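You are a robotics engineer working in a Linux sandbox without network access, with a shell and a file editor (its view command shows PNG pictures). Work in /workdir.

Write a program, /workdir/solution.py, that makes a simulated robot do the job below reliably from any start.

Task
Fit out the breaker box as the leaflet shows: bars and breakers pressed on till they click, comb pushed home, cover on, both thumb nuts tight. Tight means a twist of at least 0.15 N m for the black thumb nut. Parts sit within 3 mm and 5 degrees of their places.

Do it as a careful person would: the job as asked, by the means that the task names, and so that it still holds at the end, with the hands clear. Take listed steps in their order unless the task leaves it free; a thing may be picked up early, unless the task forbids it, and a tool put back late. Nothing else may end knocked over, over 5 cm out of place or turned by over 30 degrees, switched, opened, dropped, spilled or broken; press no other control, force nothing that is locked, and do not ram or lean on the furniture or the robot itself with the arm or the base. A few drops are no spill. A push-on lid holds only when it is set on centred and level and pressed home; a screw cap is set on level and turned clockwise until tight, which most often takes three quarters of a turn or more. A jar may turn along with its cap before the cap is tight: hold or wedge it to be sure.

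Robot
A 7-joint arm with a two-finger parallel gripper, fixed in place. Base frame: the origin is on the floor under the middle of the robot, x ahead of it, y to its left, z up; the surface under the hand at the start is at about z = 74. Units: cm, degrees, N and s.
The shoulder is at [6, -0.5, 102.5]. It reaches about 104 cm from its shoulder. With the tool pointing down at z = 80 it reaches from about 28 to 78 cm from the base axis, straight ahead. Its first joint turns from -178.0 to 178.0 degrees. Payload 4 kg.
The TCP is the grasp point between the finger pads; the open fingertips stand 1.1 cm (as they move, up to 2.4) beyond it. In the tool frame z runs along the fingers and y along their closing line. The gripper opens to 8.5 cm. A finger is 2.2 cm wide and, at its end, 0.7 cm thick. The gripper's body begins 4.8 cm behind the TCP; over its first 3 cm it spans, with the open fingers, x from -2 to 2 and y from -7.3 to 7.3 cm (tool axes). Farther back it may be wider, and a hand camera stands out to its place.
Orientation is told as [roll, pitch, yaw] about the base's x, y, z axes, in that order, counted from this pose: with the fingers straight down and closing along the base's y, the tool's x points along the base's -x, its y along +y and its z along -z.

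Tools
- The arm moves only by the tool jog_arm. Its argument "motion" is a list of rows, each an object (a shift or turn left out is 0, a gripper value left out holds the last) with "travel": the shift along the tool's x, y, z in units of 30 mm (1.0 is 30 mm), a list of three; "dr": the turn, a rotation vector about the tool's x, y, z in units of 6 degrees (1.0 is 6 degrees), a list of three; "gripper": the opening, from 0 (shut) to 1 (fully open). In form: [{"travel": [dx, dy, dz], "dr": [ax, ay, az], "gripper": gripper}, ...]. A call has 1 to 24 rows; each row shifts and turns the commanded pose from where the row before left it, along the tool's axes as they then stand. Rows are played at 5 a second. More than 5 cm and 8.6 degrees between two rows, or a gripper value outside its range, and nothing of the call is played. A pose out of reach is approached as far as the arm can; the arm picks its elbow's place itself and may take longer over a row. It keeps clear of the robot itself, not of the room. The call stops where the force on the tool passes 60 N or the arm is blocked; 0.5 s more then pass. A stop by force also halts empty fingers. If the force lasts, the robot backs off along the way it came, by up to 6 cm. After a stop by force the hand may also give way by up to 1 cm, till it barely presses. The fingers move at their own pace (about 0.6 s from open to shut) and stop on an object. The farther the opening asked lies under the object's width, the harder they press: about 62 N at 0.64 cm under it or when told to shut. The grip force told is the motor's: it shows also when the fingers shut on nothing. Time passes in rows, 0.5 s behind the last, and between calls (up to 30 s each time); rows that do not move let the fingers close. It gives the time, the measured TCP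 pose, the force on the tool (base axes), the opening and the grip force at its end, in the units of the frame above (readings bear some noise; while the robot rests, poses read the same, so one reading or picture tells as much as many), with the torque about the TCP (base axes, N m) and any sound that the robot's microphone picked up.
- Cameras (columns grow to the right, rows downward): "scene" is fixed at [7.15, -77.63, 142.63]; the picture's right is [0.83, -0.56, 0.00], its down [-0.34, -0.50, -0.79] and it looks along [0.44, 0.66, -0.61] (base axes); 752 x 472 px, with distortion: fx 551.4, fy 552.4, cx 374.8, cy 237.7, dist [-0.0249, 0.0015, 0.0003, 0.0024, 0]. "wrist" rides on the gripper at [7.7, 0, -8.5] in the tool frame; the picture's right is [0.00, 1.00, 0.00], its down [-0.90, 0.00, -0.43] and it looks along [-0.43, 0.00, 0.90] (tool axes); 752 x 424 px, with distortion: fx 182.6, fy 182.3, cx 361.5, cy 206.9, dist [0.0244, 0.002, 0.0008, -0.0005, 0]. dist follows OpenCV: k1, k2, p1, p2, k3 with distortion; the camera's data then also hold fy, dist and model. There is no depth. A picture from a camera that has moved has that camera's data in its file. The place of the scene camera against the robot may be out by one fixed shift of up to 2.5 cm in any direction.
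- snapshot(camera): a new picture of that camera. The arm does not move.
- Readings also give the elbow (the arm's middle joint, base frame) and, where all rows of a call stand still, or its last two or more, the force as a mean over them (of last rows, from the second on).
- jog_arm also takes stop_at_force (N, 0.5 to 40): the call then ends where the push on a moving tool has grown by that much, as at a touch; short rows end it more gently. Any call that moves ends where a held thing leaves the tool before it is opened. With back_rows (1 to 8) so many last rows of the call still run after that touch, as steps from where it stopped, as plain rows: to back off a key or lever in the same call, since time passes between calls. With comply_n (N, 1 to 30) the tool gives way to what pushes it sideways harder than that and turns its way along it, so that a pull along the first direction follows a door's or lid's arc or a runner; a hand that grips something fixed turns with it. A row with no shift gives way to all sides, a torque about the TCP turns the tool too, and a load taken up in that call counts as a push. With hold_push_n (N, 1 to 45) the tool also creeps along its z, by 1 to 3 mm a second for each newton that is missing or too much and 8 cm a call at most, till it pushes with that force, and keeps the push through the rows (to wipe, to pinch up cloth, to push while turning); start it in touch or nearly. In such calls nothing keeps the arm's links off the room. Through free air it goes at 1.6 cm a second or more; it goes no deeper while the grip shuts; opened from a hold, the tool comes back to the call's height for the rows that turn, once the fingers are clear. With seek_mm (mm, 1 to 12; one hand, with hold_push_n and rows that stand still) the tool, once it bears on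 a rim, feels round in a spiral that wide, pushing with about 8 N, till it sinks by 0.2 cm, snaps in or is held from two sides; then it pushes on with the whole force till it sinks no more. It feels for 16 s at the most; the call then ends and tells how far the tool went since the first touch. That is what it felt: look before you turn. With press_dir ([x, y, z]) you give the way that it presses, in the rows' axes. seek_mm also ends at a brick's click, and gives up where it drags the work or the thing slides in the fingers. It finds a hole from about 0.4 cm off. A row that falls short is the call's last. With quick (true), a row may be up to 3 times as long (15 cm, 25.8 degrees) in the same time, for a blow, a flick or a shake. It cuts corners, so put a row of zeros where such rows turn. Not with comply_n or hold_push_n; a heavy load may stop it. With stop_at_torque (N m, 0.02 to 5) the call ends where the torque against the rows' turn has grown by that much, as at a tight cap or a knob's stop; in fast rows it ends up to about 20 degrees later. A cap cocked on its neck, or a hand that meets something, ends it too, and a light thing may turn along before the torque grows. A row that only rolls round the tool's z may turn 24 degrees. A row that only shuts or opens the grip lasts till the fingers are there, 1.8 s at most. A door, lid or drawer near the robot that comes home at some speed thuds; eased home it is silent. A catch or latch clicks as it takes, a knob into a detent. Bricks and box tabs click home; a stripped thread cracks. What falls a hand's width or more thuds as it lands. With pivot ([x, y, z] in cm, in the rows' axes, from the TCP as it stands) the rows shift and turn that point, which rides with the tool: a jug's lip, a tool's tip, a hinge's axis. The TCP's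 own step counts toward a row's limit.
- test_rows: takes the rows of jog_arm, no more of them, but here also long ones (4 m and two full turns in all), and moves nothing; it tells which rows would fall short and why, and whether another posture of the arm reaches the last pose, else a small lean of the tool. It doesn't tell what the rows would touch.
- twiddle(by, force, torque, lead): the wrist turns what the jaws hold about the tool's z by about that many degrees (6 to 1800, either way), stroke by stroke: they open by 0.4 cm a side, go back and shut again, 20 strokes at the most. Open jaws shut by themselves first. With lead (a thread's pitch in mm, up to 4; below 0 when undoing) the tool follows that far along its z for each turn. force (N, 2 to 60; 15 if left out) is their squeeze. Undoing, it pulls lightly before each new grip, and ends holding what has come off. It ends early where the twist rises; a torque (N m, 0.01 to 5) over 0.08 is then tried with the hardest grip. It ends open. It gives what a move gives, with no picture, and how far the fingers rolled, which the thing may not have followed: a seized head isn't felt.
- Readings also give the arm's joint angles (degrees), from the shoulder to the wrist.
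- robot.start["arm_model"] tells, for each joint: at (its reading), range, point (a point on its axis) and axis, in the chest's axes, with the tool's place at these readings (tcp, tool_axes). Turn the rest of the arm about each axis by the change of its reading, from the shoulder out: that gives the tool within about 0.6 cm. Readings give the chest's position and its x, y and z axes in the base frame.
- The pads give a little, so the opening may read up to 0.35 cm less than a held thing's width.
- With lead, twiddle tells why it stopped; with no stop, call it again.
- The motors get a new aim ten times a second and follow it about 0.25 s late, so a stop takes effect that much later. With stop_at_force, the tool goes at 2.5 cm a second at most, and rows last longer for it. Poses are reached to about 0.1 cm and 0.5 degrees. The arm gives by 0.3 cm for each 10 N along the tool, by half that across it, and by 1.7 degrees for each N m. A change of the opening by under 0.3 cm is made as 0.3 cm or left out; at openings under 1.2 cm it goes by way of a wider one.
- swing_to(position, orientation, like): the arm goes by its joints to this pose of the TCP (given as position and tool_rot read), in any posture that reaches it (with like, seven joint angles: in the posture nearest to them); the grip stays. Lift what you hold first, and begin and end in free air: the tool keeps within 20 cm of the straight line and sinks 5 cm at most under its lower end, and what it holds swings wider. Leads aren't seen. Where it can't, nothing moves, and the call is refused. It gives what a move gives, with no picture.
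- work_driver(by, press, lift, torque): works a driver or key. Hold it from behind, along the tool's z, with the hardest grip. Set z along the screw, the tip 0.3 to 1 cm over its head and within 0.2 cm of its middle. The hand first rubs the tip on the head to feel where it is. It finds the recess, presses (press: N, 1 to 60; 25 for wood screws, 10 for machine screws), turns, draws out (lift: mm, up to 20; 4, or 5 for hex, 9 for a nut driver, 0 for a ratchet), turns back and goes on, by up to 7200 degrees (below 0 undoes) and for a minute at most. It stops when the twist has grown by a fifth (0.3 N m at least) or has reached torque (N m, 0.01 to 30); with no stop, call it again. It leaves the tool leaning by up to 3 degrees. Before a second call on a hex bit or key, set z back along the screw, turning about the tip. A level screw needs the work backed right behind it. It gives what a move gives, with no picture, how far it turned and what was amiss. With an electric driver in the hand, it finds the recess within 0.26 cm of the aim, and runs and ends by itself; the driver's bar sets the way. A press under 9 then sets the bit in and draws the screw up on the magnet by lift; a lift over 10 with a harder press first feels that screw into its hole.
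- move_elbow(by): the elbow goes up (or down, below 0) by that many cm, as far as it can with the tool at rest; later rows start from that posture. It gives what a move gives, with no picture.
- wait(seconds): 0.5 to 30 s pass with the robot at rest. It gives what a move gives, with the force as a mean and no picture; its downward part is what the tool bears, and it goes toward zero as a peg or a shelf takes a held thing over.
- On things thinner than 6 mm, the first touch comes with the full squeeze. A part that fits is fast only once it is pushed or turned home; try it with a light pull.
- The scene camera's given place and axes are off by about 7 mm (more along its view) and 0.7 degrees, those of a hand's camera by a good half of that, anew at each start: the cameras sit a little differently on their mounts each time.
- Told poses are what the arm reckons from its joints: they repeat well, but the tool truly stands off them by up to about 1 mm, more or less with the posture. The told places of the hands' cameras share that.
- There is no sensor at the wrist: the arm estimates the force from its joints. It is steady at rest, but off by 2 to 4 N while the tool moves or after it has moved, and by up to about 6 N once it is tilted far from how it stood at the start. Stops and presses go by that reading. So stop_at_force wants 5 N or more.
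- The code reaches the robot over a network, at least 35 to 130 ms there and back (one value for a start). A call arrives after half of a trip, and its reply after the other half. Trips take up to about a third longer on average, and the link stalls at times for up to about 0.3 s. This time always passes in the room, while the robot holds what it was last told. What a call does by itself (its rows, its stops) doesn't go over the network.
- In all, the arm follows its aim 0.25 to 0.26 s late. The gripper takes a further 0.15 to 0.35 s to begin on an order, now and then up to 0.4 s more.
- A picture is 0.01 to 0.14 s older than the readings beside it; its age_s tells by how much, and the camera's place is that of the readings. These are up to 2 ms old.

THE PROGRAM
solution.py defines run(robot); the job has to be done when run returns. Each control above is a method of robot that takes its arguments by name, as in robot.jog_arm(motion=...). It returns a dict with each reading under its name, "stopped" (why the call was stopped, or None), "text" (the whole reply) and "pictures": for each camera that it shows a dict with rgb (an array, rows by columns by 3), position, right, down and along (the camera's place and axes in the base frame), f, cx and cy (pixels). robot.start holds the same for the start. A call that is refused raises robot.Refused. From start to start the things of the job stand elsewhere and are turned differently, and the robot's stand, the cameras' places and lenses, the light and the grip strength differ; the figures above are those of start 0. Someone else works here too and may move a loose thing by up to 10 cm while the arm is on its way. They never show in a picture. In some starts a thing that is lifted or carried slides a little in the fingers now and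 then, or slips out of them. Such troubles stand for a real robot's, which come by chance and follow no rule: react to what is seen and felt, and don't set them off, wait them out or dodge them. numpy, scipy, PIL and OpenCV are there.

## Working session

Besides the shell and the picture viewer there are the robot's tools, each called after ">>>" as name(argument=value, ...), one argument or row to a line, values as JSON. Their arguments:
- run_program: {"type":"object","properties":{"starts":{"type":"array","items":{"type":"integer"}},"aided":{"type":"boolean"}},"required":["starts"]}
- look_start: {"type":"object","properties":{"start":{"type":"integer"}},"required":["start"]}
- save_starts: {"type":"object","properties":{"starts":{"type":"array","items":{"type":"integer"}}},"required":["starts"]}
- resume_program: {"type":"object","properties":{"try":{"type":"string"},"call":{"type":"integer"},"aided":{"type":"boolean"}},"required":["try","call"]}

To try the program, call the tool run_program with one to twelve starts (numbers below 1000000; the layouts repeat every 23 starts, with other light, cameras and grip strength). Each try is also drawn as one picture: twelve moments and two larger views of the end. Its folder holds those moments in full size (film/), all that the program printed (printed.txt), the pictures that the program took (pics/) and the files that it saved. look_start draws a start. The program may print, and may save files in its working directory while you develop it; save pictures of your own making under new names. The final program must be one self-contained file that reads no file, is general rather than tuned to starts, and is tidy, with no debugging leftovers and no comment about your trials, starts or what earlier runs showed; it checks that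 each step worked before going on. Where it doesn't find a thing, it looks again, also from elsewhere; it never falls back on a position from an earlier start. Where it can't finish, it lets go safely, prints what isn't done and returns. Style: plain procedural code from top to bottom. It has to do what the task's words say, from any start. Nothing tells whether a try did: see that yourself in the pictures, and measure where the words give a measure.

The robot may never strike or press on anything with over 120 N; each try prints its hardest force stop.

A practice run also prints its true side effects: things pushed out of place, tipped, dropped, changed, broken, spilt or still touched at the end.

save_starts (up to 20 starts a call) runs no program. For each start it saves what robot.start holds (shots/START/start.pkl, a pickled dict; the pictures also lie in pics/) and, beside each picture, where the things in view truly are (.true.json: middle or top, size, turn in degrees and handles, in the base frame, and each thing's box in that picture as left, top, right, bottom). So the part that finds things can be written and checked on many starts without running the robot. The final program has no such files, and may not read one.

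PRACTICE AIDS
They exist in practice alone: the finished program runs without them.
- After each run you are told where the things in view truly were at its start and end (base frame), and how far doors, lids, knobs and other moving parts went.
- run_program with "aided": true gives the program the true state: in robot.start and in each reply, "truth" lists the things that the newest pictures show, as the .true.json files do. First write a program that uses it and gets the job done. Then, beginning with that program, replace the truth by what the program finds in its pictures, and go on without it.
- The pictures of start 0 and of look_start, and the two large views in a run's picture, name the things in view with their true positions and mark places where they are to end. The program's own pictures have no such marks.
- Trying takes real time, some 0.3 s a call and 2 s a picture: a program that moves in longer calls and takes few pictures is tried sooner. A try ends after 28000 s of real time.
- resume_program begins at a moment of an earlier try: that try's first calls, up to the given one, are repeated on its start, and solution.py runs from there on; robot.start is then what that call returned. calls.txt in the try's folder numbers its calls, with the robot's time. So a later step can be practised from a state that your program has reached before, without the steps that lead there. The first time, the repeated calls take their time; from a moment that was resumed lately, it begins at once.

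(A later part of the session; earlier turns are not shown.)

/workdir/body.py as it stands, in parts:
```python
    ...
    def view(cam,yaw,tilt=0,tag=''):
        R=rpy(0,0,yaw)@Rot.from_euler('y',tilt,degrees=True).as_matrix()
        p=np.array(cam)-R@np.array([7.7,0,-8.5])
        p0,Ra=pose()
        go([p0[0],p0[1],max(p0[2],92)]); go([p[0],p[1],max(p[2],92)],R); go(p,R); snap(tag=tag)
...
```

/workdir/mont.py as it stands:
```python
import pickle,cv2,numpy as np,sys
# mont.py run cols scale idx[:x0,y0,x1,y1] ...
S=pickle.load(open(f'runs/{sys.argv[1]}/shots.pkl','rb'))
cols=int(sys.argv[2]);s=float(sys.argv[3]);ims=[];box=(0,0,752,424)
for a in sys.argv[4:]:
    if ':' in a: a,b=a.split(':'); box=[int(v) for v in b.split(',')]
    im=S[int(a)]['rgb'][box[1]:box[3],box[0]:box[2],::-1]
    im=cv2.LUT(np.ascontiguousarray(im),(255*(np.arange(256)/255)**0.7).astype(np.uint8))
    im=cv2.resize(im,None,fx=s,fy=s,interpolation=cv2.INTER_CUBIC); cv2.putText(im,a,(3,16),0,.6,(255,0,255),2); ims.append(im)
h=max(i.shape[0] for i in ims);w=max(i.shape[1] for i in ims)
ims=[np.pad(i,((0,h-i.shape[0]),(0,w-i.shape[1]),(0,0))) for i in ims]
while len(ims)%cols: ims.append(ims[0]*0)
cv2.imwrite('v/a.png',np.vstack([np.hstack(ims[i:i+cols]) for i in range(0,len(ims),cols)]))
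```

View /workdir/v/a.png

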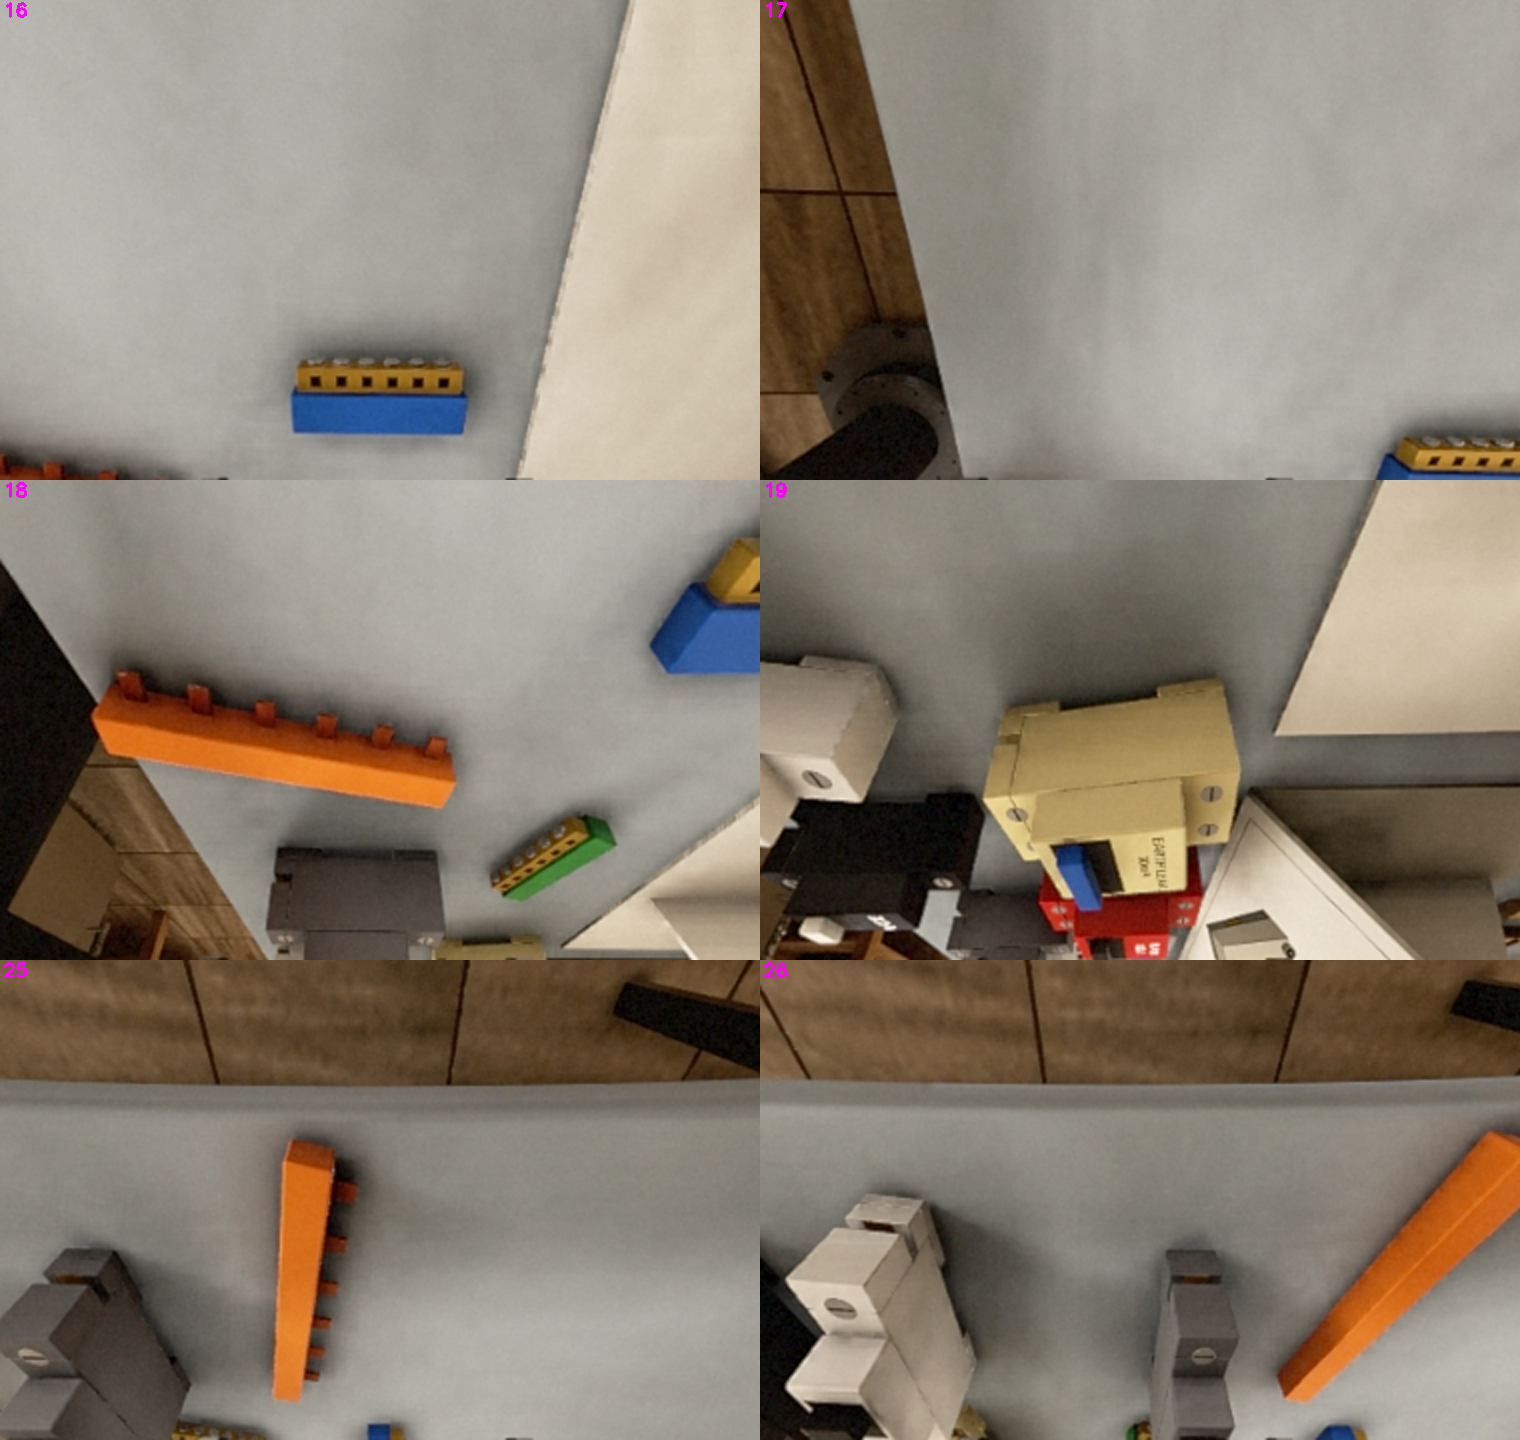

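```bash
cd /workdir
cat > vis0.py <<'E'
import numpy as np, cv2, pickle
from scipy.spatial.transform import Rotation as Rot
from scipy.optimize import least_squares
def campose(s,d):
    R=np.column_stack([s['right'],s['down'],s['along']]); u,_,vt=np.linalg.svd(R); R=u@vt
    return s['position']+R@d[:3], R@Rot.from_rotvec(d[3:]).as_matrix()
def proj(s,d,P):
    c,R=campose(s,d); X=(P-c)@R; x=X[...,0]/X[...,2]; y=X[...,1]/X[...,2]
    k1,k2,p1,p2,_=s['dist']; r2=x*x+y*y; g=1+k1*r2+k2*r2*r2
    return np.stack([(x*g+2*p1*x*y+p2*(r2+2*x*x))*s['f']+s['cx'],(y*g+p1*(r2+2*y*y)+2*p2*x*y)*s['fy']+s['cy']],-1)
def Rz(a): return Rot.from_euler('z',a,degrees=True).as_matrix()
def rect(s,d,o,u,v,ru,rv,res):
    U,V=np.meshgrid(np.arange(ru[0],ru[1],res),np.arange(rv[1],rv[0],-res))
    uv=proj(s,d,o+U[...,None]*u+V[...,None]*v).astype(np.float32)
    im=cv2.remap(np.ascontiguousarray(s['rgb'][:,:,::-1]),uv[...,0],uv[...,1],cv2.INTER_CUBIC)
    return im
E
cat > c1.py <<'E'
from vis0 import *
S=pickle.load(open('runs/005_start0/shots.pkl','rb'))
d=np.zeros(6);o=np.array([57.6,-17.8,75.]);R=Rz(-94)
obs=[]
for i in (0,1,2,3,4,5,6,7,8,21):
    s=S[i]; im=rect(s,d,o,R[:,0],R[:,1],(-9,9),(-2.5,2.5),.02).mean(2)
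    bg=cv2.medianBlur(im.astype(np.uint8),81).astype(float)
    m=(im<.55*bg).astype(np.uint8); n,l,st,c=cv2.connectedComponentsWithStats(m)
    pts=[]
    for k in range(1,n):
        if 500<st[k,4]<2500 and 35<st[k,2]<70 and st[k,3]<35:
            w=cv2.dilate((l==k).astype(np.uint8),np.ones((13,13)))*np.clip(bg-im,0,None); yy,xx=np.mgrid[:im.shape[0],:im.shape[1]]
            pts.append([-9+.02*(w*xx).sum()/w.sum(),2.5-.02*(w*yy).sum()/w.sum(),0])
    pts=np.array(sorted(pts)); print(i,len(pts),pts[[0,-1],:2].round(2).tolist())
    if len(pts)==7: obs.append((s,proj(s,d,o+pts@R.T)))
def f(x):
    P=x[6:9]+np.outer(np.arange(-3,4)*x[10],Rz(x[9])[:,0])
    return np.concatenate([(proj(s,x[:6],P)-uv).ravel() for s,uv in obs])
r=least_squares(f,np.r_[d,o,-94,2.]); print(r.x.round(4),np.degrees(r.x[3:6]),r.fun.reshape(-1,7,2).mean(1).round(2),r.fun.std())
print(np.sqrt(np.diag(np.linalg.inv(r.jac.T@r.jac)))*r.fun.std())
E
python3 c1.py
```

```text
Traceback (most recent call last):
  File "/workdir/c1.py", line 14, in <module>
    pts=np.array(sorted(pts)); print(i,len(pts),pts[[0,-1],:2].round(2).tolist())
                                                ~~~^^^^^^^^^^^
IndexError: too many indices for array: array is 1-dimensional, but 2 were indexed
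```

```bash
cd /workdir; cat > c0.py <<'E'
from vis0 import *
S=pickle.load(open('runs/005_start0/shots.pkl','rb'))
d=np.zeros(6);o=np.array([57.6,-17.8,75.]);R=Rz(-94)
cv2.imwrite('v/a.png',np.vstack([rect(S[i],d,o,R[:,0],R[:,1],(-9,9),(-2.5,2.5),.04) for i in (0,2,6,21)]))
E
python3 c0.py
```

```text
(no output)
```

View /workdir/v/a.png

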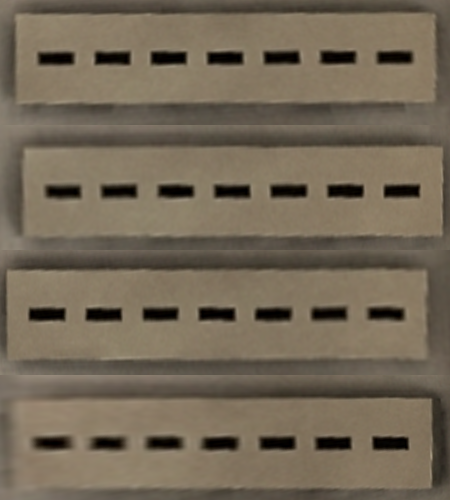

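```bash
cd /workdir; sed -i 's/35<st\[k,2\]<70/55<st[k,2]<90/' c1.py; python3 c1.py
```

```text
0 7 [[-6.77, 0.18], [6.77, 0.22]]
1 7 [[-6.57, 0.05], [6.99, 0.08]]
2 7 [[-6.48, -0.15], [7.06, -0.12]]
3 7 [[-6.57, 0.08], [6.99, 0.12]]
4 7 [[-6.73, 0.21], [6.8, 0.26]]
5 7 [[-7.0, 0.13], [6.53, 0.17]]
6 7 [[-7.14, -0.06], [6.43, -0.03]]
7 7 [[-6.81, 0.08], [6.83, 0.13]]
8 7 [[-6.85, 0.33], [6.82, 0.38]]
21 7 [[-6.91, -0.2], [6.6, -0.22]]
[-1.56000e-02  8.99000e-02  1.55800e-01 -6.60000e-03 -4.80000e-03
  5.00000e-03  5.75058e+01 -1.77551e+01  7.54620e+01 -9.42178e+01
  2.20370e+00] [-0.3757397  -0.27264129  0.2848525 ] [[ 0.1  -0.1 ]
 [-0.12 -0.23]
 [ 0.06  0.08]
 [ 0.12  0.05]
 [-0.3   0.23]
 [-0.02  0.02]
 [-0.05 -0.05]
 [ 0.06 -0.12]
 [ 0.18  0.09]
 [-0.03  0.03]] 0.14640490640931794
[0.03226471 0.01779696 0.04669551 0.00093321 0.00202139 0.0012824
 0.00284438 0.00239464 0.01232869 0.11265176 0.00391572]
```

```bash
cd /workdir; cat > c0.py <<'E'
from vis0 import *
S=pickle.load(open('runs/005_start0/shots.pkl','rb'))
d=np.array([-.0156,.0899,.1558,-.0066,-.0048,.005])
Z=np.array([0,0,1.])
def g(i,o,u,v,ru,rv,res=.02):
    im=rect(S[i],d,np.array(o),u,v,ru,rv,res)
    im=cv2.LUT(im,(255*(np.arange(256)/255)**0.6).astype(np.uint8)); ov=im.copy()
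    for a in range(int(np.ceil(ru[0])),int(ru[1])+1):
        x=int(round((a-ru[0])/res)); cv2.line(ov,(x,0),(x,9999),(255,255,0),1); cv2.putText(im,str(a),(x+2,12),0,.4,(255,0,255),1)
    for a in range(int(np.ceil(rv[0])),int(rv[1])+1):
        y=int(round((rv[1]-a)/res)); cv2.line(ov,(0,y),(9999,y),(255,255,0),1); cv2.putText(im,str(a),(2,y-2),0,.4,(255,0,255),1)
    return cv2.addWeighted(im,.7,ov,.3,0)
def grid(ims,cols):
    h=max(i.shape[0] for i in ims);w=max(i.shape[1] for i in ims)
    ims=[np.pad(i,((0,h-i.shape[0]+4),(0,w-i.shape[1]+4),(0,0))) for i in ims]
    while len(ims)%cols: ims.append(ims[0]*0)
    cv2.imwrite('v/a.png',np.vstack([np.hstack(ims[i:i+cols]) for i in range(0,len(ims),cols)]))
if __name__=='__main__':
    ims=[]
    R=Rz(-84);o=np.array([54.5,-3.2,74]); ims.append(g(20,o+.88*R[:,0],R[:,1],Z,(-5,5),(-.5,8)))
    ims.append(g(20,o+[0,0,6.2],R[:,1],-R[:,0],(-5,5),(-4,4)))
    ims.append(g(28,o-4*R[:,1],R[:,0],Z,(-5,5),(-.5,8)))
    R=Rz(-92);o=np.array([51.7,22.1,74]); ims.append(g(18,o-.88*R[:,0],R[:,1],Z,(-5,5),(-.5,8)))
    R=Rz(-82);o=np.array([61.7,9.8,74]); ims.append(g(19,o-1.78*R[:,0],R[:,1],Z,(-5,5),(-.5,8)))
    ims.append(g(10,o+[0,0,6.2],R[:,1],-R[:,0],(-5,5),(-4,4)))
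    grid(ims,3)
E
python3 c0.py
```

```text
(no output)
```

View /workdir/v/a.png

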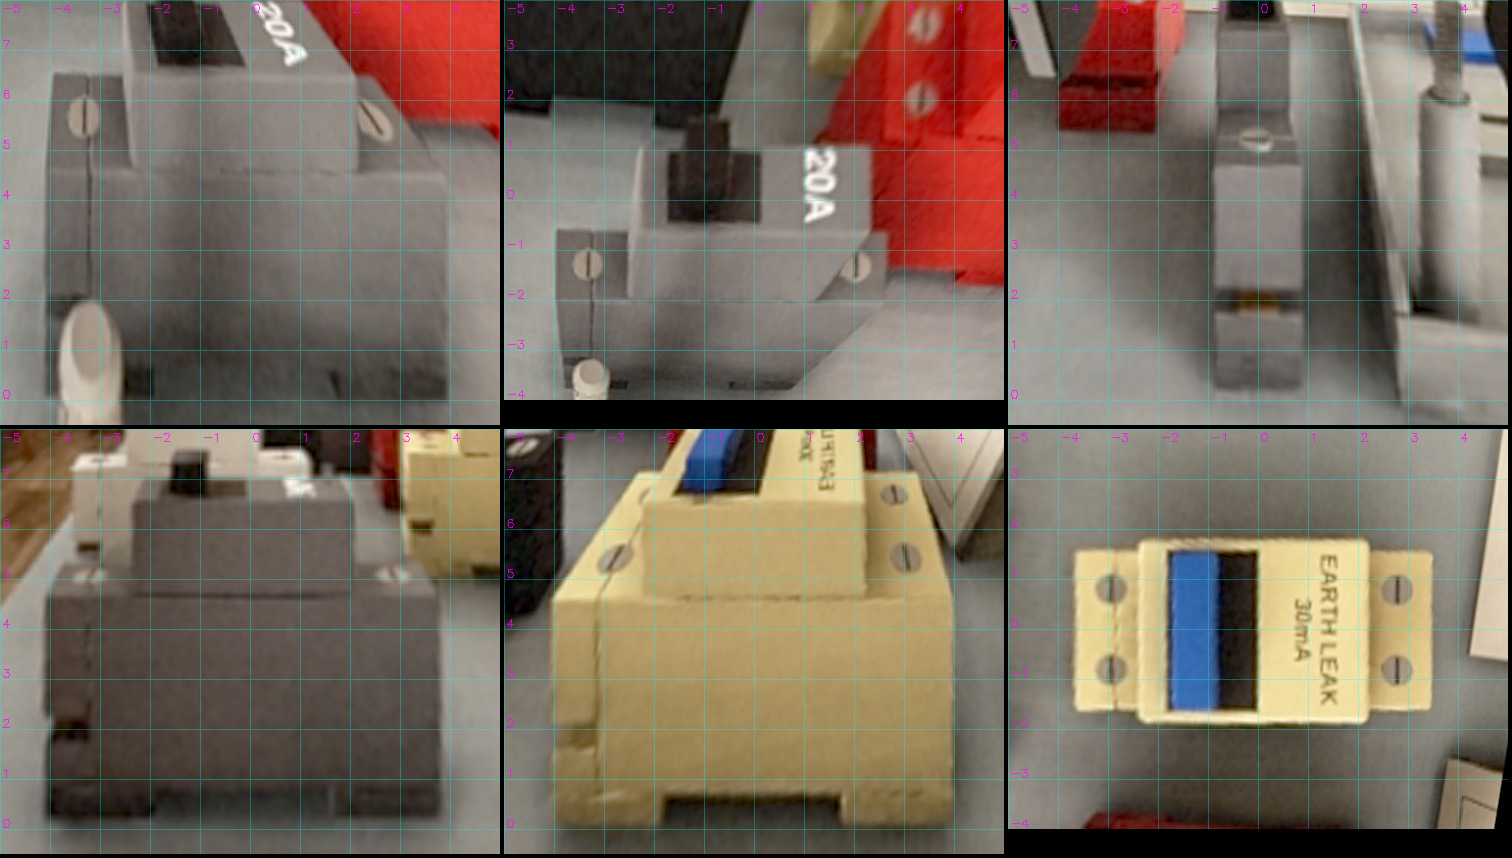

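```bash
cd /workdir; cat > c2.py <<'E'
from c0 import *
ims=[]
R=Rz(-94.2);o=np.array([57.506,-17.755,74])
ims.append(g(8,o+[0,0,1.5],R[:,0],R[:,1],(-12,12),(-9,9),.033))
ims.append(g(6,o+[0,0,1.5],R[:,0],R[:,1],(-12,12),(-9,9),.033))
R=Rz(-90);o=np.array([58.42,-44.95,74])
ims.append(g(22,o+[0,0,4.3],R[:,0],R[:,1],(-12,12),(-9,9),.033))
ims.append(g(23,o+[0,0,4.3],R[:,0],R[:,1],(-12,12),(-9,9),.033))
grid(ims,2)
E
python3 c2.py
```

```text
(no output)
```

View /workdir/v/a.png

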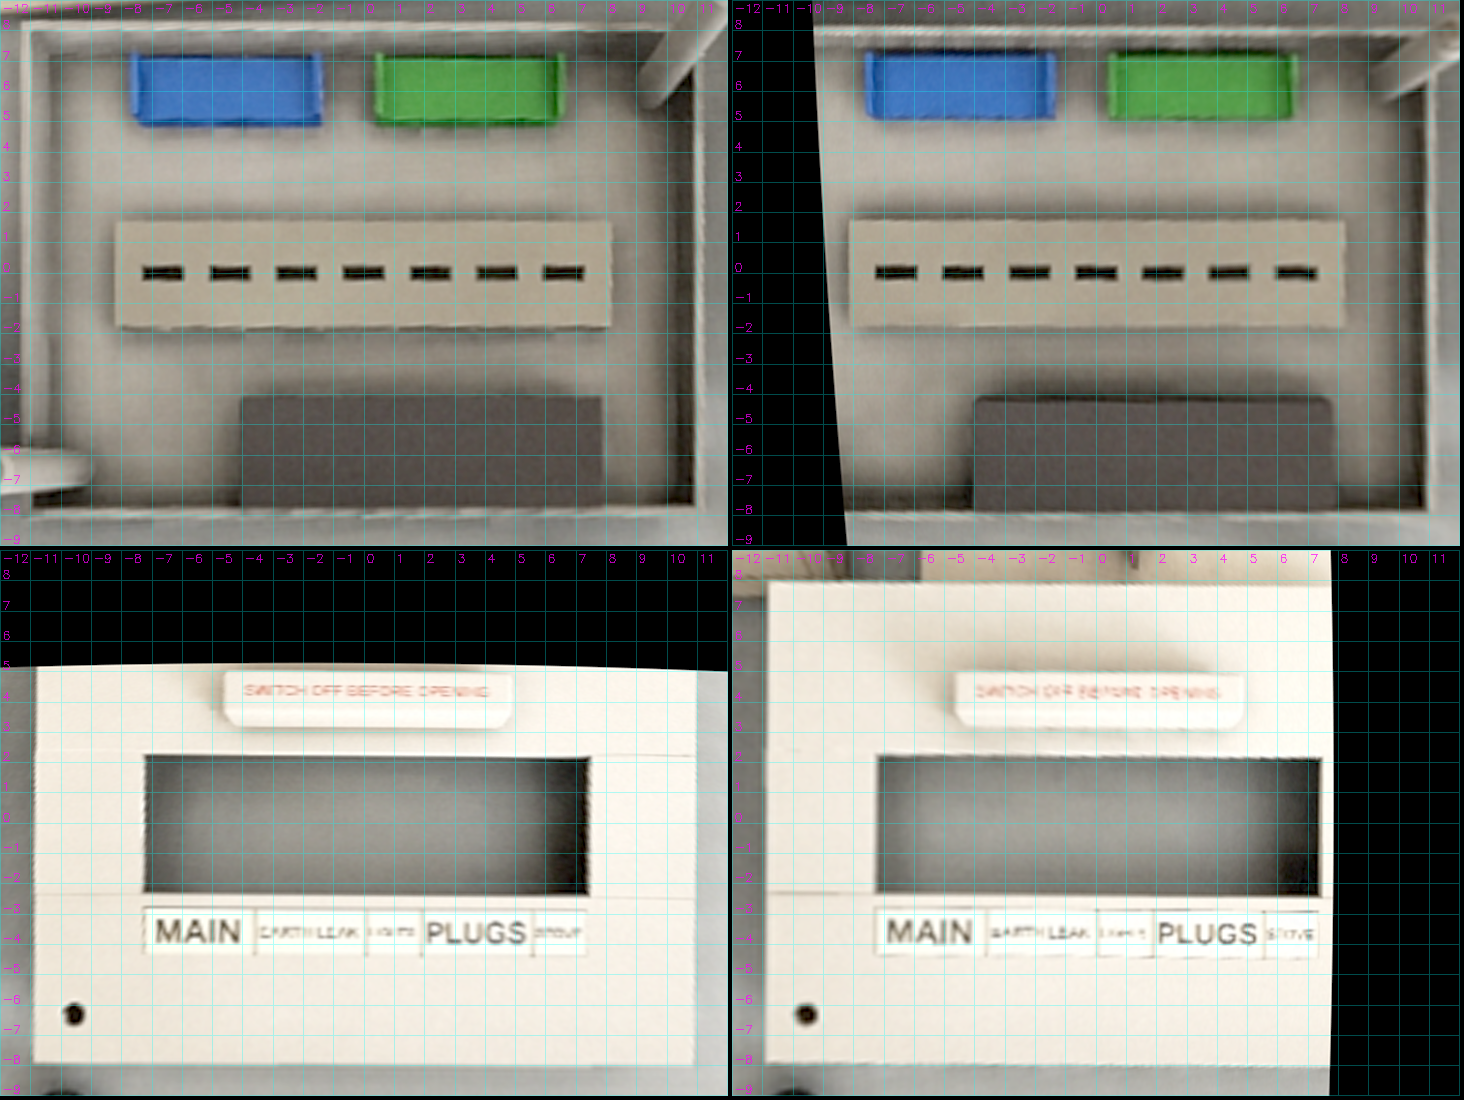

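```bash
cd /workdir; cat > c2.py <<'E'
from c0 import *
import c0
ims=[]
R=Rz(-94.2);o=np.array([57.506,-17.755,74])
ims.append(g(29,o-6.3*R[:,1],R[:,0],Z,(-12,-4),(-.5,8.5),.025))
ims.append(g(29,o-8*R[:,1],R[:,0],Z,(-4,4),(-.5,8.5),.025))
ims.append(g(21,o+9.65*R[:,0],R[:,1],Z,(0,9),(-.5,8.5),.025))
ims.append(g(21,o+6.75*R[:,0],R[:,1],Z,(0,9),(-.5,8.5),.025))
R=Rz(179);o=np.array([62.42,33.35,74])
ims.append(g(16,o+[0,0,1.4],R[:,0],R[:,1],(-4,4),(-3,3),.025))
R=Rz(-12);o=np.array([49.62,29.75,74])
ims.append(g(15,o+[0,0,1.6],R[:,1],R[:,0],(-3,3),(-6,3),.025))
ims.append(g(18,o+[0,0,0]+R[:,1]*.15,R[:,0],Z,(-3,6),(-3,3),.025))
ims.append(g(24,np.array([47.12,-33.15,75.4]),R[:,1],R[:,0],(-3,3),(-3,3),.025))
S2=pickle.load(open('shots/13/start.pkl','rb'))['pictures']['scene']['rgb']
ims.append(cv2.resize(S2[0:180,450:610,::-1],None,fx=2,fy=2,interpolation=cv2.INTER_CUBIC))
S2=pickle.load(open('shots/4/start.pkl','rb'))['pictures']['scene']['rgb']
ims.append(cv2.resize(S2[0:140,490:640,::-1],None,fx=2.4,fy=2.4,interpolation=cv2.INTER_CUBIC))
S2=pickle.load(open('shots/11/start.pkl','rb'))['pictures']['scene']['rgb']
ims.append(cv2.resize(S2[60:220,300:450,::-1],None,fx=2.2,fy=2.2,interpolation=cv2.INTER_CUBIC))
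S2=pickle.load(open('shots/3/start.pkl','rb'))['pictures']['scene']['rgb']
ims.append(cv2.resize(S2[0:120,180:300,::-1],None,fx=3,fy=3,interpolation=cv2.INTER_CUBIC))
grid(ims,4)
E
python3 c2.py
```

```text
(no output)
```

View /workdir/v/a.png

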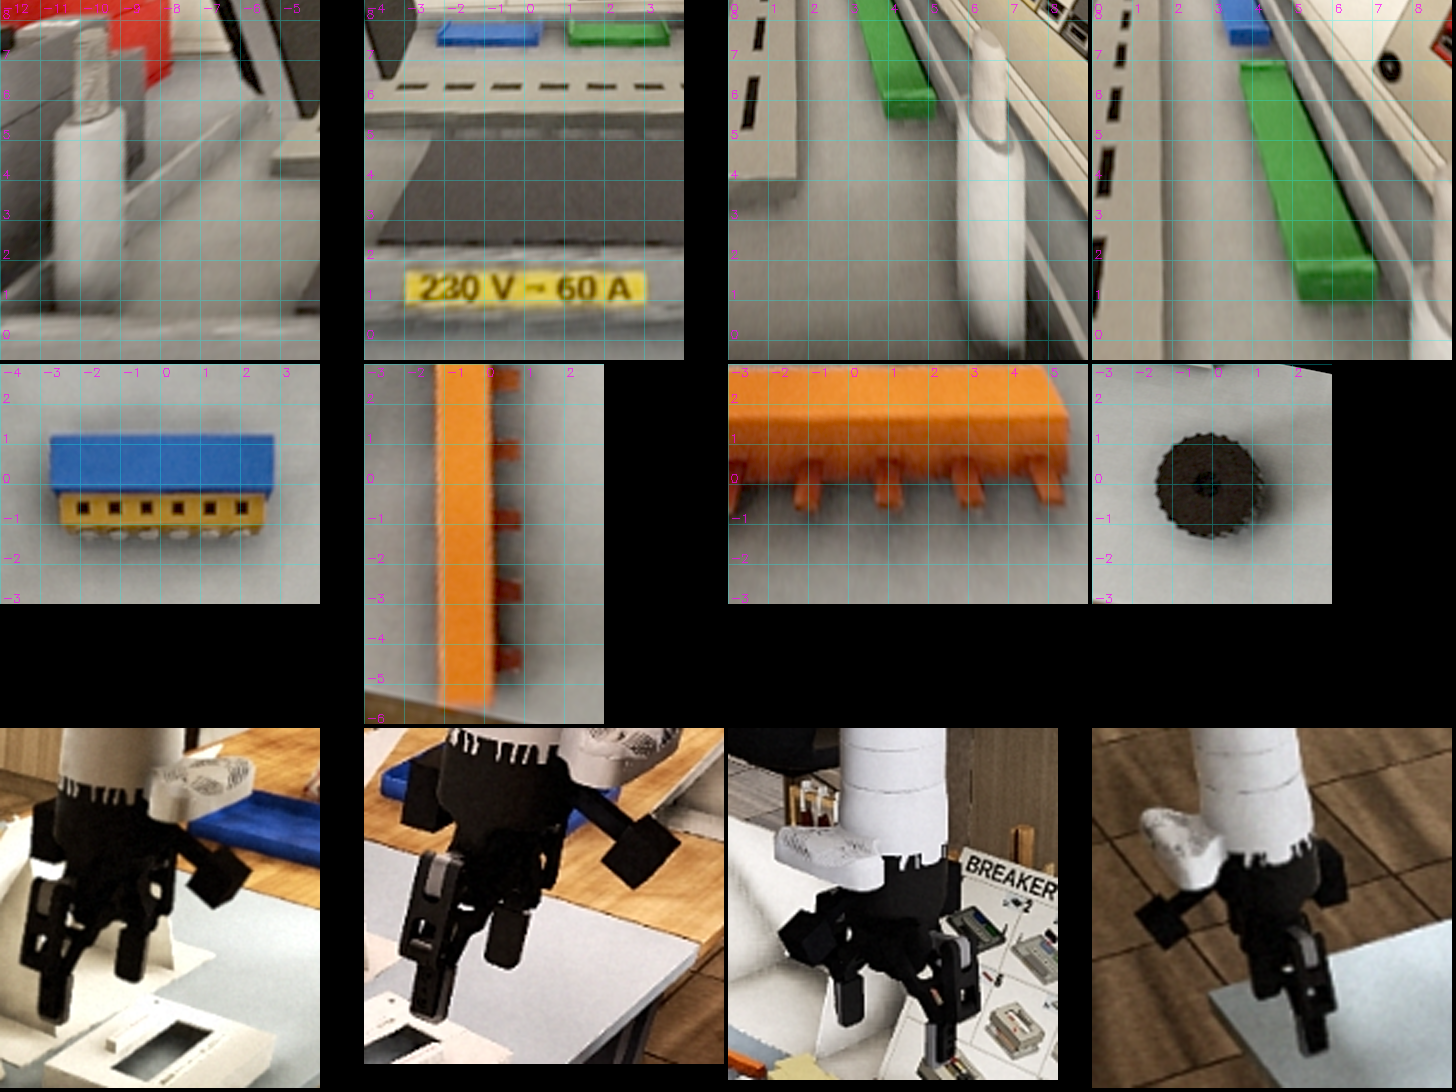

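```bash
cd /workdir; mkdir -p src; cat > src/10_geom.py <<'E'
"""Fits out the breaker box as its leaflet shows.

Lengths are in cm, angles in degrees; a pose is a 4 x 4 matrix. Things are found by fitting
models made of blocks and cylinders to the pictures of the hand camera.
"""
import cv2
import numpy as np
from scipy.spatial.transform import Rotation

X, Y, Z = np.eye(3)


# ---------------------------------------------------------------- poses

def turn(axis, degrees):
    return Rotation.from_rotvec(np.radians(degrees) * np.asarray(axis, float)).as_matrix()


def frame(position=(0, 0, 0), rotation=np.eye(3)):
    pose = np.eye(4)
    pose[:3, :3], pose[:3, 3] = rotation, position
    return pose


def inverse(pose):
    return frame(-pose[:3, :3].T @ pose[:3, 3], pose[:3, :3].T)


def apply(pose, points):
    return np.asarray(points, float) @ pose[:3, :3].T + pose[:3, 3]


def shifted(pose, by):
    return frame(pose[:3, 3] + by, pose[:3, :3])


def nudge(six):
    """The pose of a shift and a rotation vector in degrees."""
    return frame(six[:3], Rotation.from_rotvec(six[3:], degrees=True).as_matrix())


def twist(rotation):
    return Rotation.from_matrix(rotation).as_rotvec(degrees=True)


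def apart(a, b):
    """Distance and angle between two poses."""
    return np.linalg.norm(a[:3, 3] - b[:3, 3]), np.linalg.norm(twist(a[:3, :3].T @ b[:3, :3]))


def heading(vector):
    return np.degrees(np.arctan2(vector[1], vector[0]))


def wrap(degrees):
    return (degrees + 180) % 360 - 180


def unit(vectors):
    return vectors / np.maximum(np.linalg.norm(vectors, axis=-1, keepdims=True), 1e-9)

E
cat > src/30_vision.py <<'E'

# ---------------------------------------------------------------- pictures and model fitting

def project(view, points, mount=None):
    """Pixels of points in the base frame."""
    local = apply(inverse(view['told'] @ (world['mount'] if mount is None else mount)), points)
    depth = np.maximum(local[..., 2], 0.5)
    x, y = np.clip(local[..., 0] / depth, -4, 4), np.clip(local[..., 1] / depth, -4, 4)
    fx, fy, cx, cy, k1, k2, p1, p2 = view['lens']
    r2 = x * x + y * y
    gain = 1 + k1 * r2 + k2 * r2 * r2
    return np.stack([(x * gain + 2 * p1 * x * y + p2 * (r2 + 2 * x * x)) * fx + cx,
                     (y * gain + p1 * (r2 + 2 * y * y) + 2 * p2 * x * y) * fy + cy], -1)


def eye(view):
    return (view['told'] @ world['mount'])[:3, 3]


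def sample(image, pixels):
    """Values of an image at pixels of any shape; zero outside."""
    flat = pixels.reshape(-1, 2).astype(np.float32)
    grid = np.pad(flat, ((0, 1024 - len(flat) % 1024), (0, 0))).reshape(-1, 1024, 2)
    values = cv2.remap(image, grid, None, cv2.INTER_LINEAR)
    return values.reshape((-1,) + image.shape[2:])[:len(flat)].reshape(pixels.shape[:-1] + image.shape[2:])


def cast(origin, rays, bodies):
    """What the rays meet first: distance in ray lengths, body, paint and the face's normal."""
    depth = np.full(len(rays), np.inf)
    owner = np.full(len(rays), -1)
    paint = np.full(len(rays), TABLE)
    normal = np.tile(Z, (len(rays), 1))
    length = np.linalg.norm(rays, axis=1)
    for index, (solids, pose) in enumerate(bodies):
        low, high = solids[:, 0:6:2], solids[:, 1:6:2]
        middle = apply(pose, (low.min(0) + high.max(0)) / 2) - origin
        radius = np.linalg.norm(high.max(0) - low.min(0)) / 2
        near = np.flatnonzero(middle @ middle - (rays @ middle / length) ** 2 < radius ** 2)
        if not len(near):
            continue
        start = apply(inverse(pose), origin)
        way = (rays[near] @ pose[:3, :3] + 1e-9)[:, None]
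        a, b = (low - start) / way, (high - start) / way
        enter, leave = np.minimum(a, b), np.maximum(a, b)
        for k in np.flatnonzero(solids[:, 7]):
            off, flat = start[:2] - (low[k, :2] + high[k, :2]) / 2, way[:, 0, :2]
            square, dot = (flat ** 2).sum(1), flat @ off
            root = dot ** 2 - square * (off @ off - ((high[k, 0] - low[k, 0]) / 2) ** 2)
            half = np.where(root > 0, np.sqrt(np.abs(root)), -1e6)
            enter[:, k, :2], leave[:, k, :2] = ((-dot - half) / square)[:, None], ((-dot + half) / square)[:, None]
        hit = enter.max(2)
        hit = np.where((hit < leave.min(2)) & (hit > 0), hit, np.inf)
        first = hit.argmin(1)
        won = np.flatnonzero(hit[np.arange(len(near)), first] < depth[near])
        rows, first = near[won], first[won]
        depth[rows], owner[rows], paint[rows] = hit[won, first], index, solids[first, 6]
        normal[rows] = pose[:3, :3].T[enter[won, first].argmax(1)]
    normal *= -np.sign((normal * rays).sum(1, keepdims=True))
    return depth, owner, paint, normal


def outline(solids, viewpoint, spacing):
    """Points along the edges of the solids, with the edges' directions and their solids' numbers."""
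    points, ways, numbers = [], [], []
    for number, solid in enumerate(solids):
        low, high = solid[0:6:2], solid[1:6:2]
        levels = (low[2], high[2]) if high[2] - low[2] > 0.05 else (high[2],)
        lines = []
        if solid[7]:
            middle, radius = (low + high) / 2 * [1, 1, 0], (high[0] - low[0]) / 2
            angles = np.linspace(0, 2 * np.pi, max(8, int(2 * np.pi * radius / spacing)), endpoint=False)
            ring = np.stack([np.cos(angles), np.sin(angles), 0 * angles], 1)
            for z in levels:
                points.append(middle + radius * ring + z * Z)
                ways.append(np.cross(Z, ring))
                numbers += [number] * len(ring)
            toward = (viewpoint - middle) * [1, 1, 0]
            if np.linalg.norm(toward) > 1.5 * radius:
                spread = np.degrees(np.arccos(radius / np.linalg.norm(toward)))
                lines = [(middle + turn(Z, s) @ unit(toward) * radius + low[2] * Z, 2) for s in (spread, -spread)]
        else:
            lines += [((low[0], y, z), 0) for y in (low[1], high[1]) for z in levels]
            lines += [((x, low[1], z), 1) for x in (low[0], high[0]) for z in levels]
            lines += [((x, y, low[2]), 2) for x in (low[0], high[0]) for y in (low[1], high[1])]
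        for start, axis in lines:
            size = high[axis] - low[axis]
            if size > 0.3:
                count = max(1, int(size / spacing))
                points.append(start + np.outer((np.arange(count) + 0.5) * size / count, np.eye(3)[axis]))
                ways.append(np.tile(np.eye(3)[axis], (count, 1)))
                numbers += [number] * count
    return np.vstack(points), np.vstack(ways), np.array(numbers)


def expected_edges(view, solids, pose, others):
    """The edges of a body that a picture should show, each with the contrast it should have."""
    origin = eye(view)
    spacing = max(0.2, np.linalg.norm(origin - pose[:3, 3]) / 55)
    local, ways, numbers = outline(solids, apply(inverse(pose), origin), spacing)
    points, ways = apply(pose, local), ways @ pose[:3, :3].T
    pixels = project(view, points)
    along = project(view, points + 0.01 * ways) - pixels
    keep = (sample(view['free'], pixels) > 0.99) & (np.linalg.norm(along, axis=1) * spacing > 0.008)
    local, points, ways, pixels, along, numbers = (a[keep] for a in (local, points, ways, pixels, along, numbers))
    across = unit(along)[:, ::-1] * [1, -1]
    side = unit(np.cross(ways, points - origin))
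    rate = ((project(view, points + 0.01 * side) - pixels) * across).sum(1) * 100
    offsets = np.array([-1.8, -0.05, 0.05, 1.8])[:, None, None] * (side / rate[:, None])
    rays = points - origin + offsets
    depth, owner, paint, normal = cast(origin, rays.reshape(-1, 3), [(solids, pose)] + others)
    depth, owner, paint, normal = depth.reshape(4, -1), owner.reshape(4, -1), paint.reshape(4, -1), normal.reshape(4, -1, 3)
    shade = PAINTS[paint] * (0.75 + 0.25 * normal[..., 2:])
    alike = [(paint[i] == paint[i + 1]) & ((normal[i] * normal[i + 1]).sum(1) > 0.9) for i in range(3)]
    seen = (np.abs(np.minimum(depth[1], depth[2]) - 1) < 0.004) & ((owner[1] == 0) | (owner[2] == 0))
    step = np.maximum(depth[1], depth[2]) > 1.03
    keep = seen & (~alike[1] | step) & alike[0] & alike[2]
    return {'local': local[keep], 'pixels': pixels[keep], 'across': across[keep], 'numbers': numbers[keep],
            'contrast': (shade[2] - shade[1])[keep], 'same': (paint[1] == paint[2])[keep]}


def find_edges(view, edges, reach):
    """How far across each expected edge the picture has one, and how strong that is."""
    offsets = np.arange(-reach - 1.5, reach + 1.6, 0.5)
    across = edges['across']
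    line = edges['pixels'][:, None] + offsets[None, :, None] * across[:, None]
    along = (across[:, ::-1] * [1, -1])[:, None]
    profile = sum(sample(view['image'], line + k * along) for k in (-1, 0, 1)) / 3
    slope = (profile[:, 4:] - profile[:, :-4]) * 0.5 + (profile[:, 3:-1] - profile[:, 1:-3])
    offsets = offsets[2:-2]
    signed = (slope * unit(edges['contrast'])[:, None]).sum(2)
    sure = (np.linalg.norm(edges['contrast'], axis=1) > 0.6) & ~edges['same']
    response = np.where(sure[:, None], signed, np.linalg.norm(slope, axis=2))
    left, middle, right = response[:, :-2], response[:, 1:-1], response[:, 2:]
    peaks = np.where((middle >= left) & (middle > right), middle, 0)
    best = (np.sqrt(np.maximum(peaks, 0)) * np.exp(-0.5 * (offsets[1:-1] / reach) ** 2)).argmax(1)
    rows = np.arange(len(best))
    left, middle, right = left[rows, best], middle[rows, best], right[rows, best]
    fine = np.clip(0.25 * (right - left) / np.maximum(2 * middle - left - right, 1e-6), -0.25, 0.25)
    return offsets[1:-1][best] + fine, np.maximum(peaks[rows, best], 0)

E
cat > gfit.py <<'E'
import pickle,sys
exec(open('src/10_geom.py').read())
names='TABLE BLACK GREY WHITE RED CREAM BLUE GREEN ORANGE BRASS STEEL SHELL'.split()
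for i,n in enumerate(names): globals()[n]=i
PAINTS=np.array([[1,1,1],[.12,.1,.1],[.55,.48,.5],[1.5,1.4,1.35],[1.4,.1,.1],[1.5,1.25,.7],[.15,.45,1.2],[.25,.85,.15],[1.5,.6,.05],[1,.6,.1],[1.1,1,.85],[1,.95,.9]])
world={'mount':nudge(np.array([-.0156,.0899,.1558,-.376,-.273,.285]))}
exec(open('src/30_vision.py').read())
from scipy.optimize import least_squares
def mkview(s):
    R=np.column_stack([s['right'],s['down'],s['along']]); u,_,vt=np.linalg.svd(R)
    free=np.zeros((424,752),np.float32); free[4:236,4:-4]=1
    return dict(told=frame(s['position'],u@vt),lens=(s['f'],s['fy'],s['cx'],s['cy'],*s['dist'][:4]),image=s['rgb'].astype(np.float32)/130,free=free,rgb=s['rgb'])
def B(x0,x1,y0,y1,z0,z1,p,r=0): return [x0,x1,y0,y1,z0,z1,p,r]
def C(x,y,r,z0,z1,p): return B(x-r,x+r,y-r,y+r,z0,z1,p,1)
def gfit(views,model,par,poses,fixmount=True,iters=(4,3,2,2,1.5,1.5),sig=.3,pre=np.eye(4),others=[]):
    keys=list(par); n=len(keys)
    x0=np.r_[[par[k] for k in keys],poses,np.zeros(6),np.zeros(3*len(views))]; x=x0.copy(); m0=world['mount'].copy()
    prior=np.r_[[sig]*n,1,1,.03,5,[1e-4]*6 if fixmount else [.4]*3+[.5]*3,[.02]*(3*len(views))]
    def un(x): return np.array(model(dict(zip(keys,x[:n]))),float),frame(x[n:n+3],turn(Z,x[n+3]))@pre,m0@nudge(x[n+4:n+10])
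    for reach in iters:
        so,po,world['mount']=un(x); obs=[]
        for i,v in enumerate(views):
            e=expected_edges(v,so,shifted(po,x[n+10+3*i:n+13+3*i]),others)
            if len(e['local'])==0: continue
            off,st=find_edges(v,e,reach); lo,hi=so[e['numbers'],0:6:2],so[e['numbers'],1:6:2]
            obs.append((i,v,e,(e['local']-lo)/(hi-lo),e['pixels']+off[:,None]*e['across'],np.clip(st/.4,0,1)*(st>.07)))
        def f(x):
            so,po,m=un(x); r=[]
            for i,v,e,fr,uv,w in obs:
                lo,hi=so[e['numbers'],0:6:2],so[e['numbers'],1:6:2]
                r.append(((project(v,apply(po,lo+fr*(hi-lo))+x[n+10+3*i:n+13+3*i],m)-uv)*e['across']).sum(1)*w/.5)
            return np.concatenate(r+[(x-x0)/prior])
        r=least_squares(f,x,loss='cauchy',f_scale=reach/2.5,x_scale=prior,max_nfev=15); x=r.x
    sd=np.sqrt(np.diag(np.linalg.pinv(r.jac.T@r.jac)))
    print(' '.join(f'{k}={x[i]:.3f}'+('?' if sd[i]>.04 else '') for i,k in enumerate(keys)));print('pose',x[n:n+4].round(3),'rms',np.median(abs(r.fun)).round(2))
    so,po,world['mount']=un(x)
    if not fixmount: print('mount',world['mount'][:3,3].round(4).tolist(),twist(world['mount'][:3,:3]).round(3).tolist(),'view offs',x[n+10:].reshape(-1,3).std(0).round(3))
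    return so,po
def draw(v,so,po,s=3,others=[]):
    e=expected_edges(v,so,po,others); lo=np.maximum(e['pixels'].min(0).astype(int)-8,0); hi=e['pixels'].max(0).astype(int)+8
    im=cv2.resize(np.ascontiguousarray(v['rgb'][lo[1]:hi[1],lo[0]:hi[0],::-1]),None,fx=s,fy=s,interpolation=cv2.INTER_CUBIC)
    im=cv2.LUT(im,(255*(np.arange(256)/255)**0.7).astype(np.uint8))
    for p in e['pixels']: cv2.circle(im,tuple(np.round((p-lo+.5)*s-.5).astype(int)),1,(255,0,255),-1)
    return im
S=pickle.load(open('runs/005_start0/shots.pkl','rb')); V=[mkview(s) for s in S]
E
cat > g1.py <<'E'
from gfit import *
from c0 import grid
def base(p):
    g=type('o',(),p)
    s=[B(-g.W,g.W,-g.D,g.D,0,g.fl,SHELL),B(-g.W,g.W,-g.D,-g.D+g.t,0,g.h,SHELL),B(-g.W,g.W,g.D-g.t,g.D,0,g.h,SHELL),B(-g.W,-g.W+g.t,-g.D,g.D,0,g.h,SHELL),B(g.W-g.t,g.W,-g.D,g.D,0,g.h,SHELL)]
    s+=[B(-g.rl,g.rl,g.ry-g.rw,g.ry+g.rw,g.rb,g.rz,STEEL)]+[B(g.sx+k*g.sp-g.sl,g.sx+k*g.sp+g.sl,g.ry-g.sw,g.ry+g.sw,g.rz,g.rz+.02,BLACK) for k in range(-3,4)]
    s+=[B(g.f0,g.f1,-g.D+g.t,g.fy,0,g.fz,GREY)]
    for c,pa in((g.bx,BLUE),(g.gx,GREEN)):
        s+=[B(c-g.so,c+g.so,g.sy-g.sd,g.sy+g.sd,g.fl,g.sz,pa),B(c-g.so,c-g.si,g.sy-g.sd,g.sy+g.sd,g.fl,g.lz,pa),B(c+g.si,c+g.so,g.sy-g.sd,g.sy+g.sd,g.fl,g.lz,pa)]
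    for k in(-1,1): s+=[C(k*g.px,k*g.py,g.pr,0,g.pz,WHITE),C(k*g.px,k*g.py,g.tr,g.pz,g.tz,STEEL)]
    return s
par=dict(W=11,D=8,fl=.3,t=.25,h=1.9,rl=8.2,ry=0,rw=1.75,rb=.9,rz=1.46,sx=0,sp=2.2,sl=.68,sw=.2,f0=-4.1,f1=7.8,fy=-4.1,fz=1.9,bx=-4.5,gx=3.6,so=3.1,si=2.85,sy=6.15,sd=1,sz=1.5,lz=1.9,px=9.65,py=6.4,pr=.75,pz=5.7,tr=.38,tz=7.6)
vs=[V[i] for i in(0,1,2,3,5,6,7,8,20,21,28,29)]
so,po=gfit(vs,base,par,[57.506,-17.755,74,-94.2],False)
grid([draw(V[i],so,po,2.3) for i in(8,21,29,5)],2)
E
time python3 g1.py
```

```text
W=10.968 D=7.974 fl=0.739 t=0.296 h=1.931 rl=8.165 ry=0.004 rw=1.740 rb=0.771 rz=1.485 sx=-0.014 sp=2.195 sl=0.687 sw=0.235 f0=-3.950 f1=7.588 fy=-4.129 fz=2.138 bx=-4.546 gx=3.447 so=3.088 si=2.829 sy=6.282 sd=1.055 sz=1.271 lz=1.576? px=9.668 py=6.386 pr=0.602 pz=5.460 tr=0.335 tz=7.485
pose [ 57.492 -17.772  73.995 -93.883] rms 0.21
mount [-0.0998, 0.0854, 0.2139] [-0.319, 0.066, 0.108] view offs [0.024 0.018 0.02 ]
real	0m12.661s
user	0m21.628s
sys	0m0.436s
```

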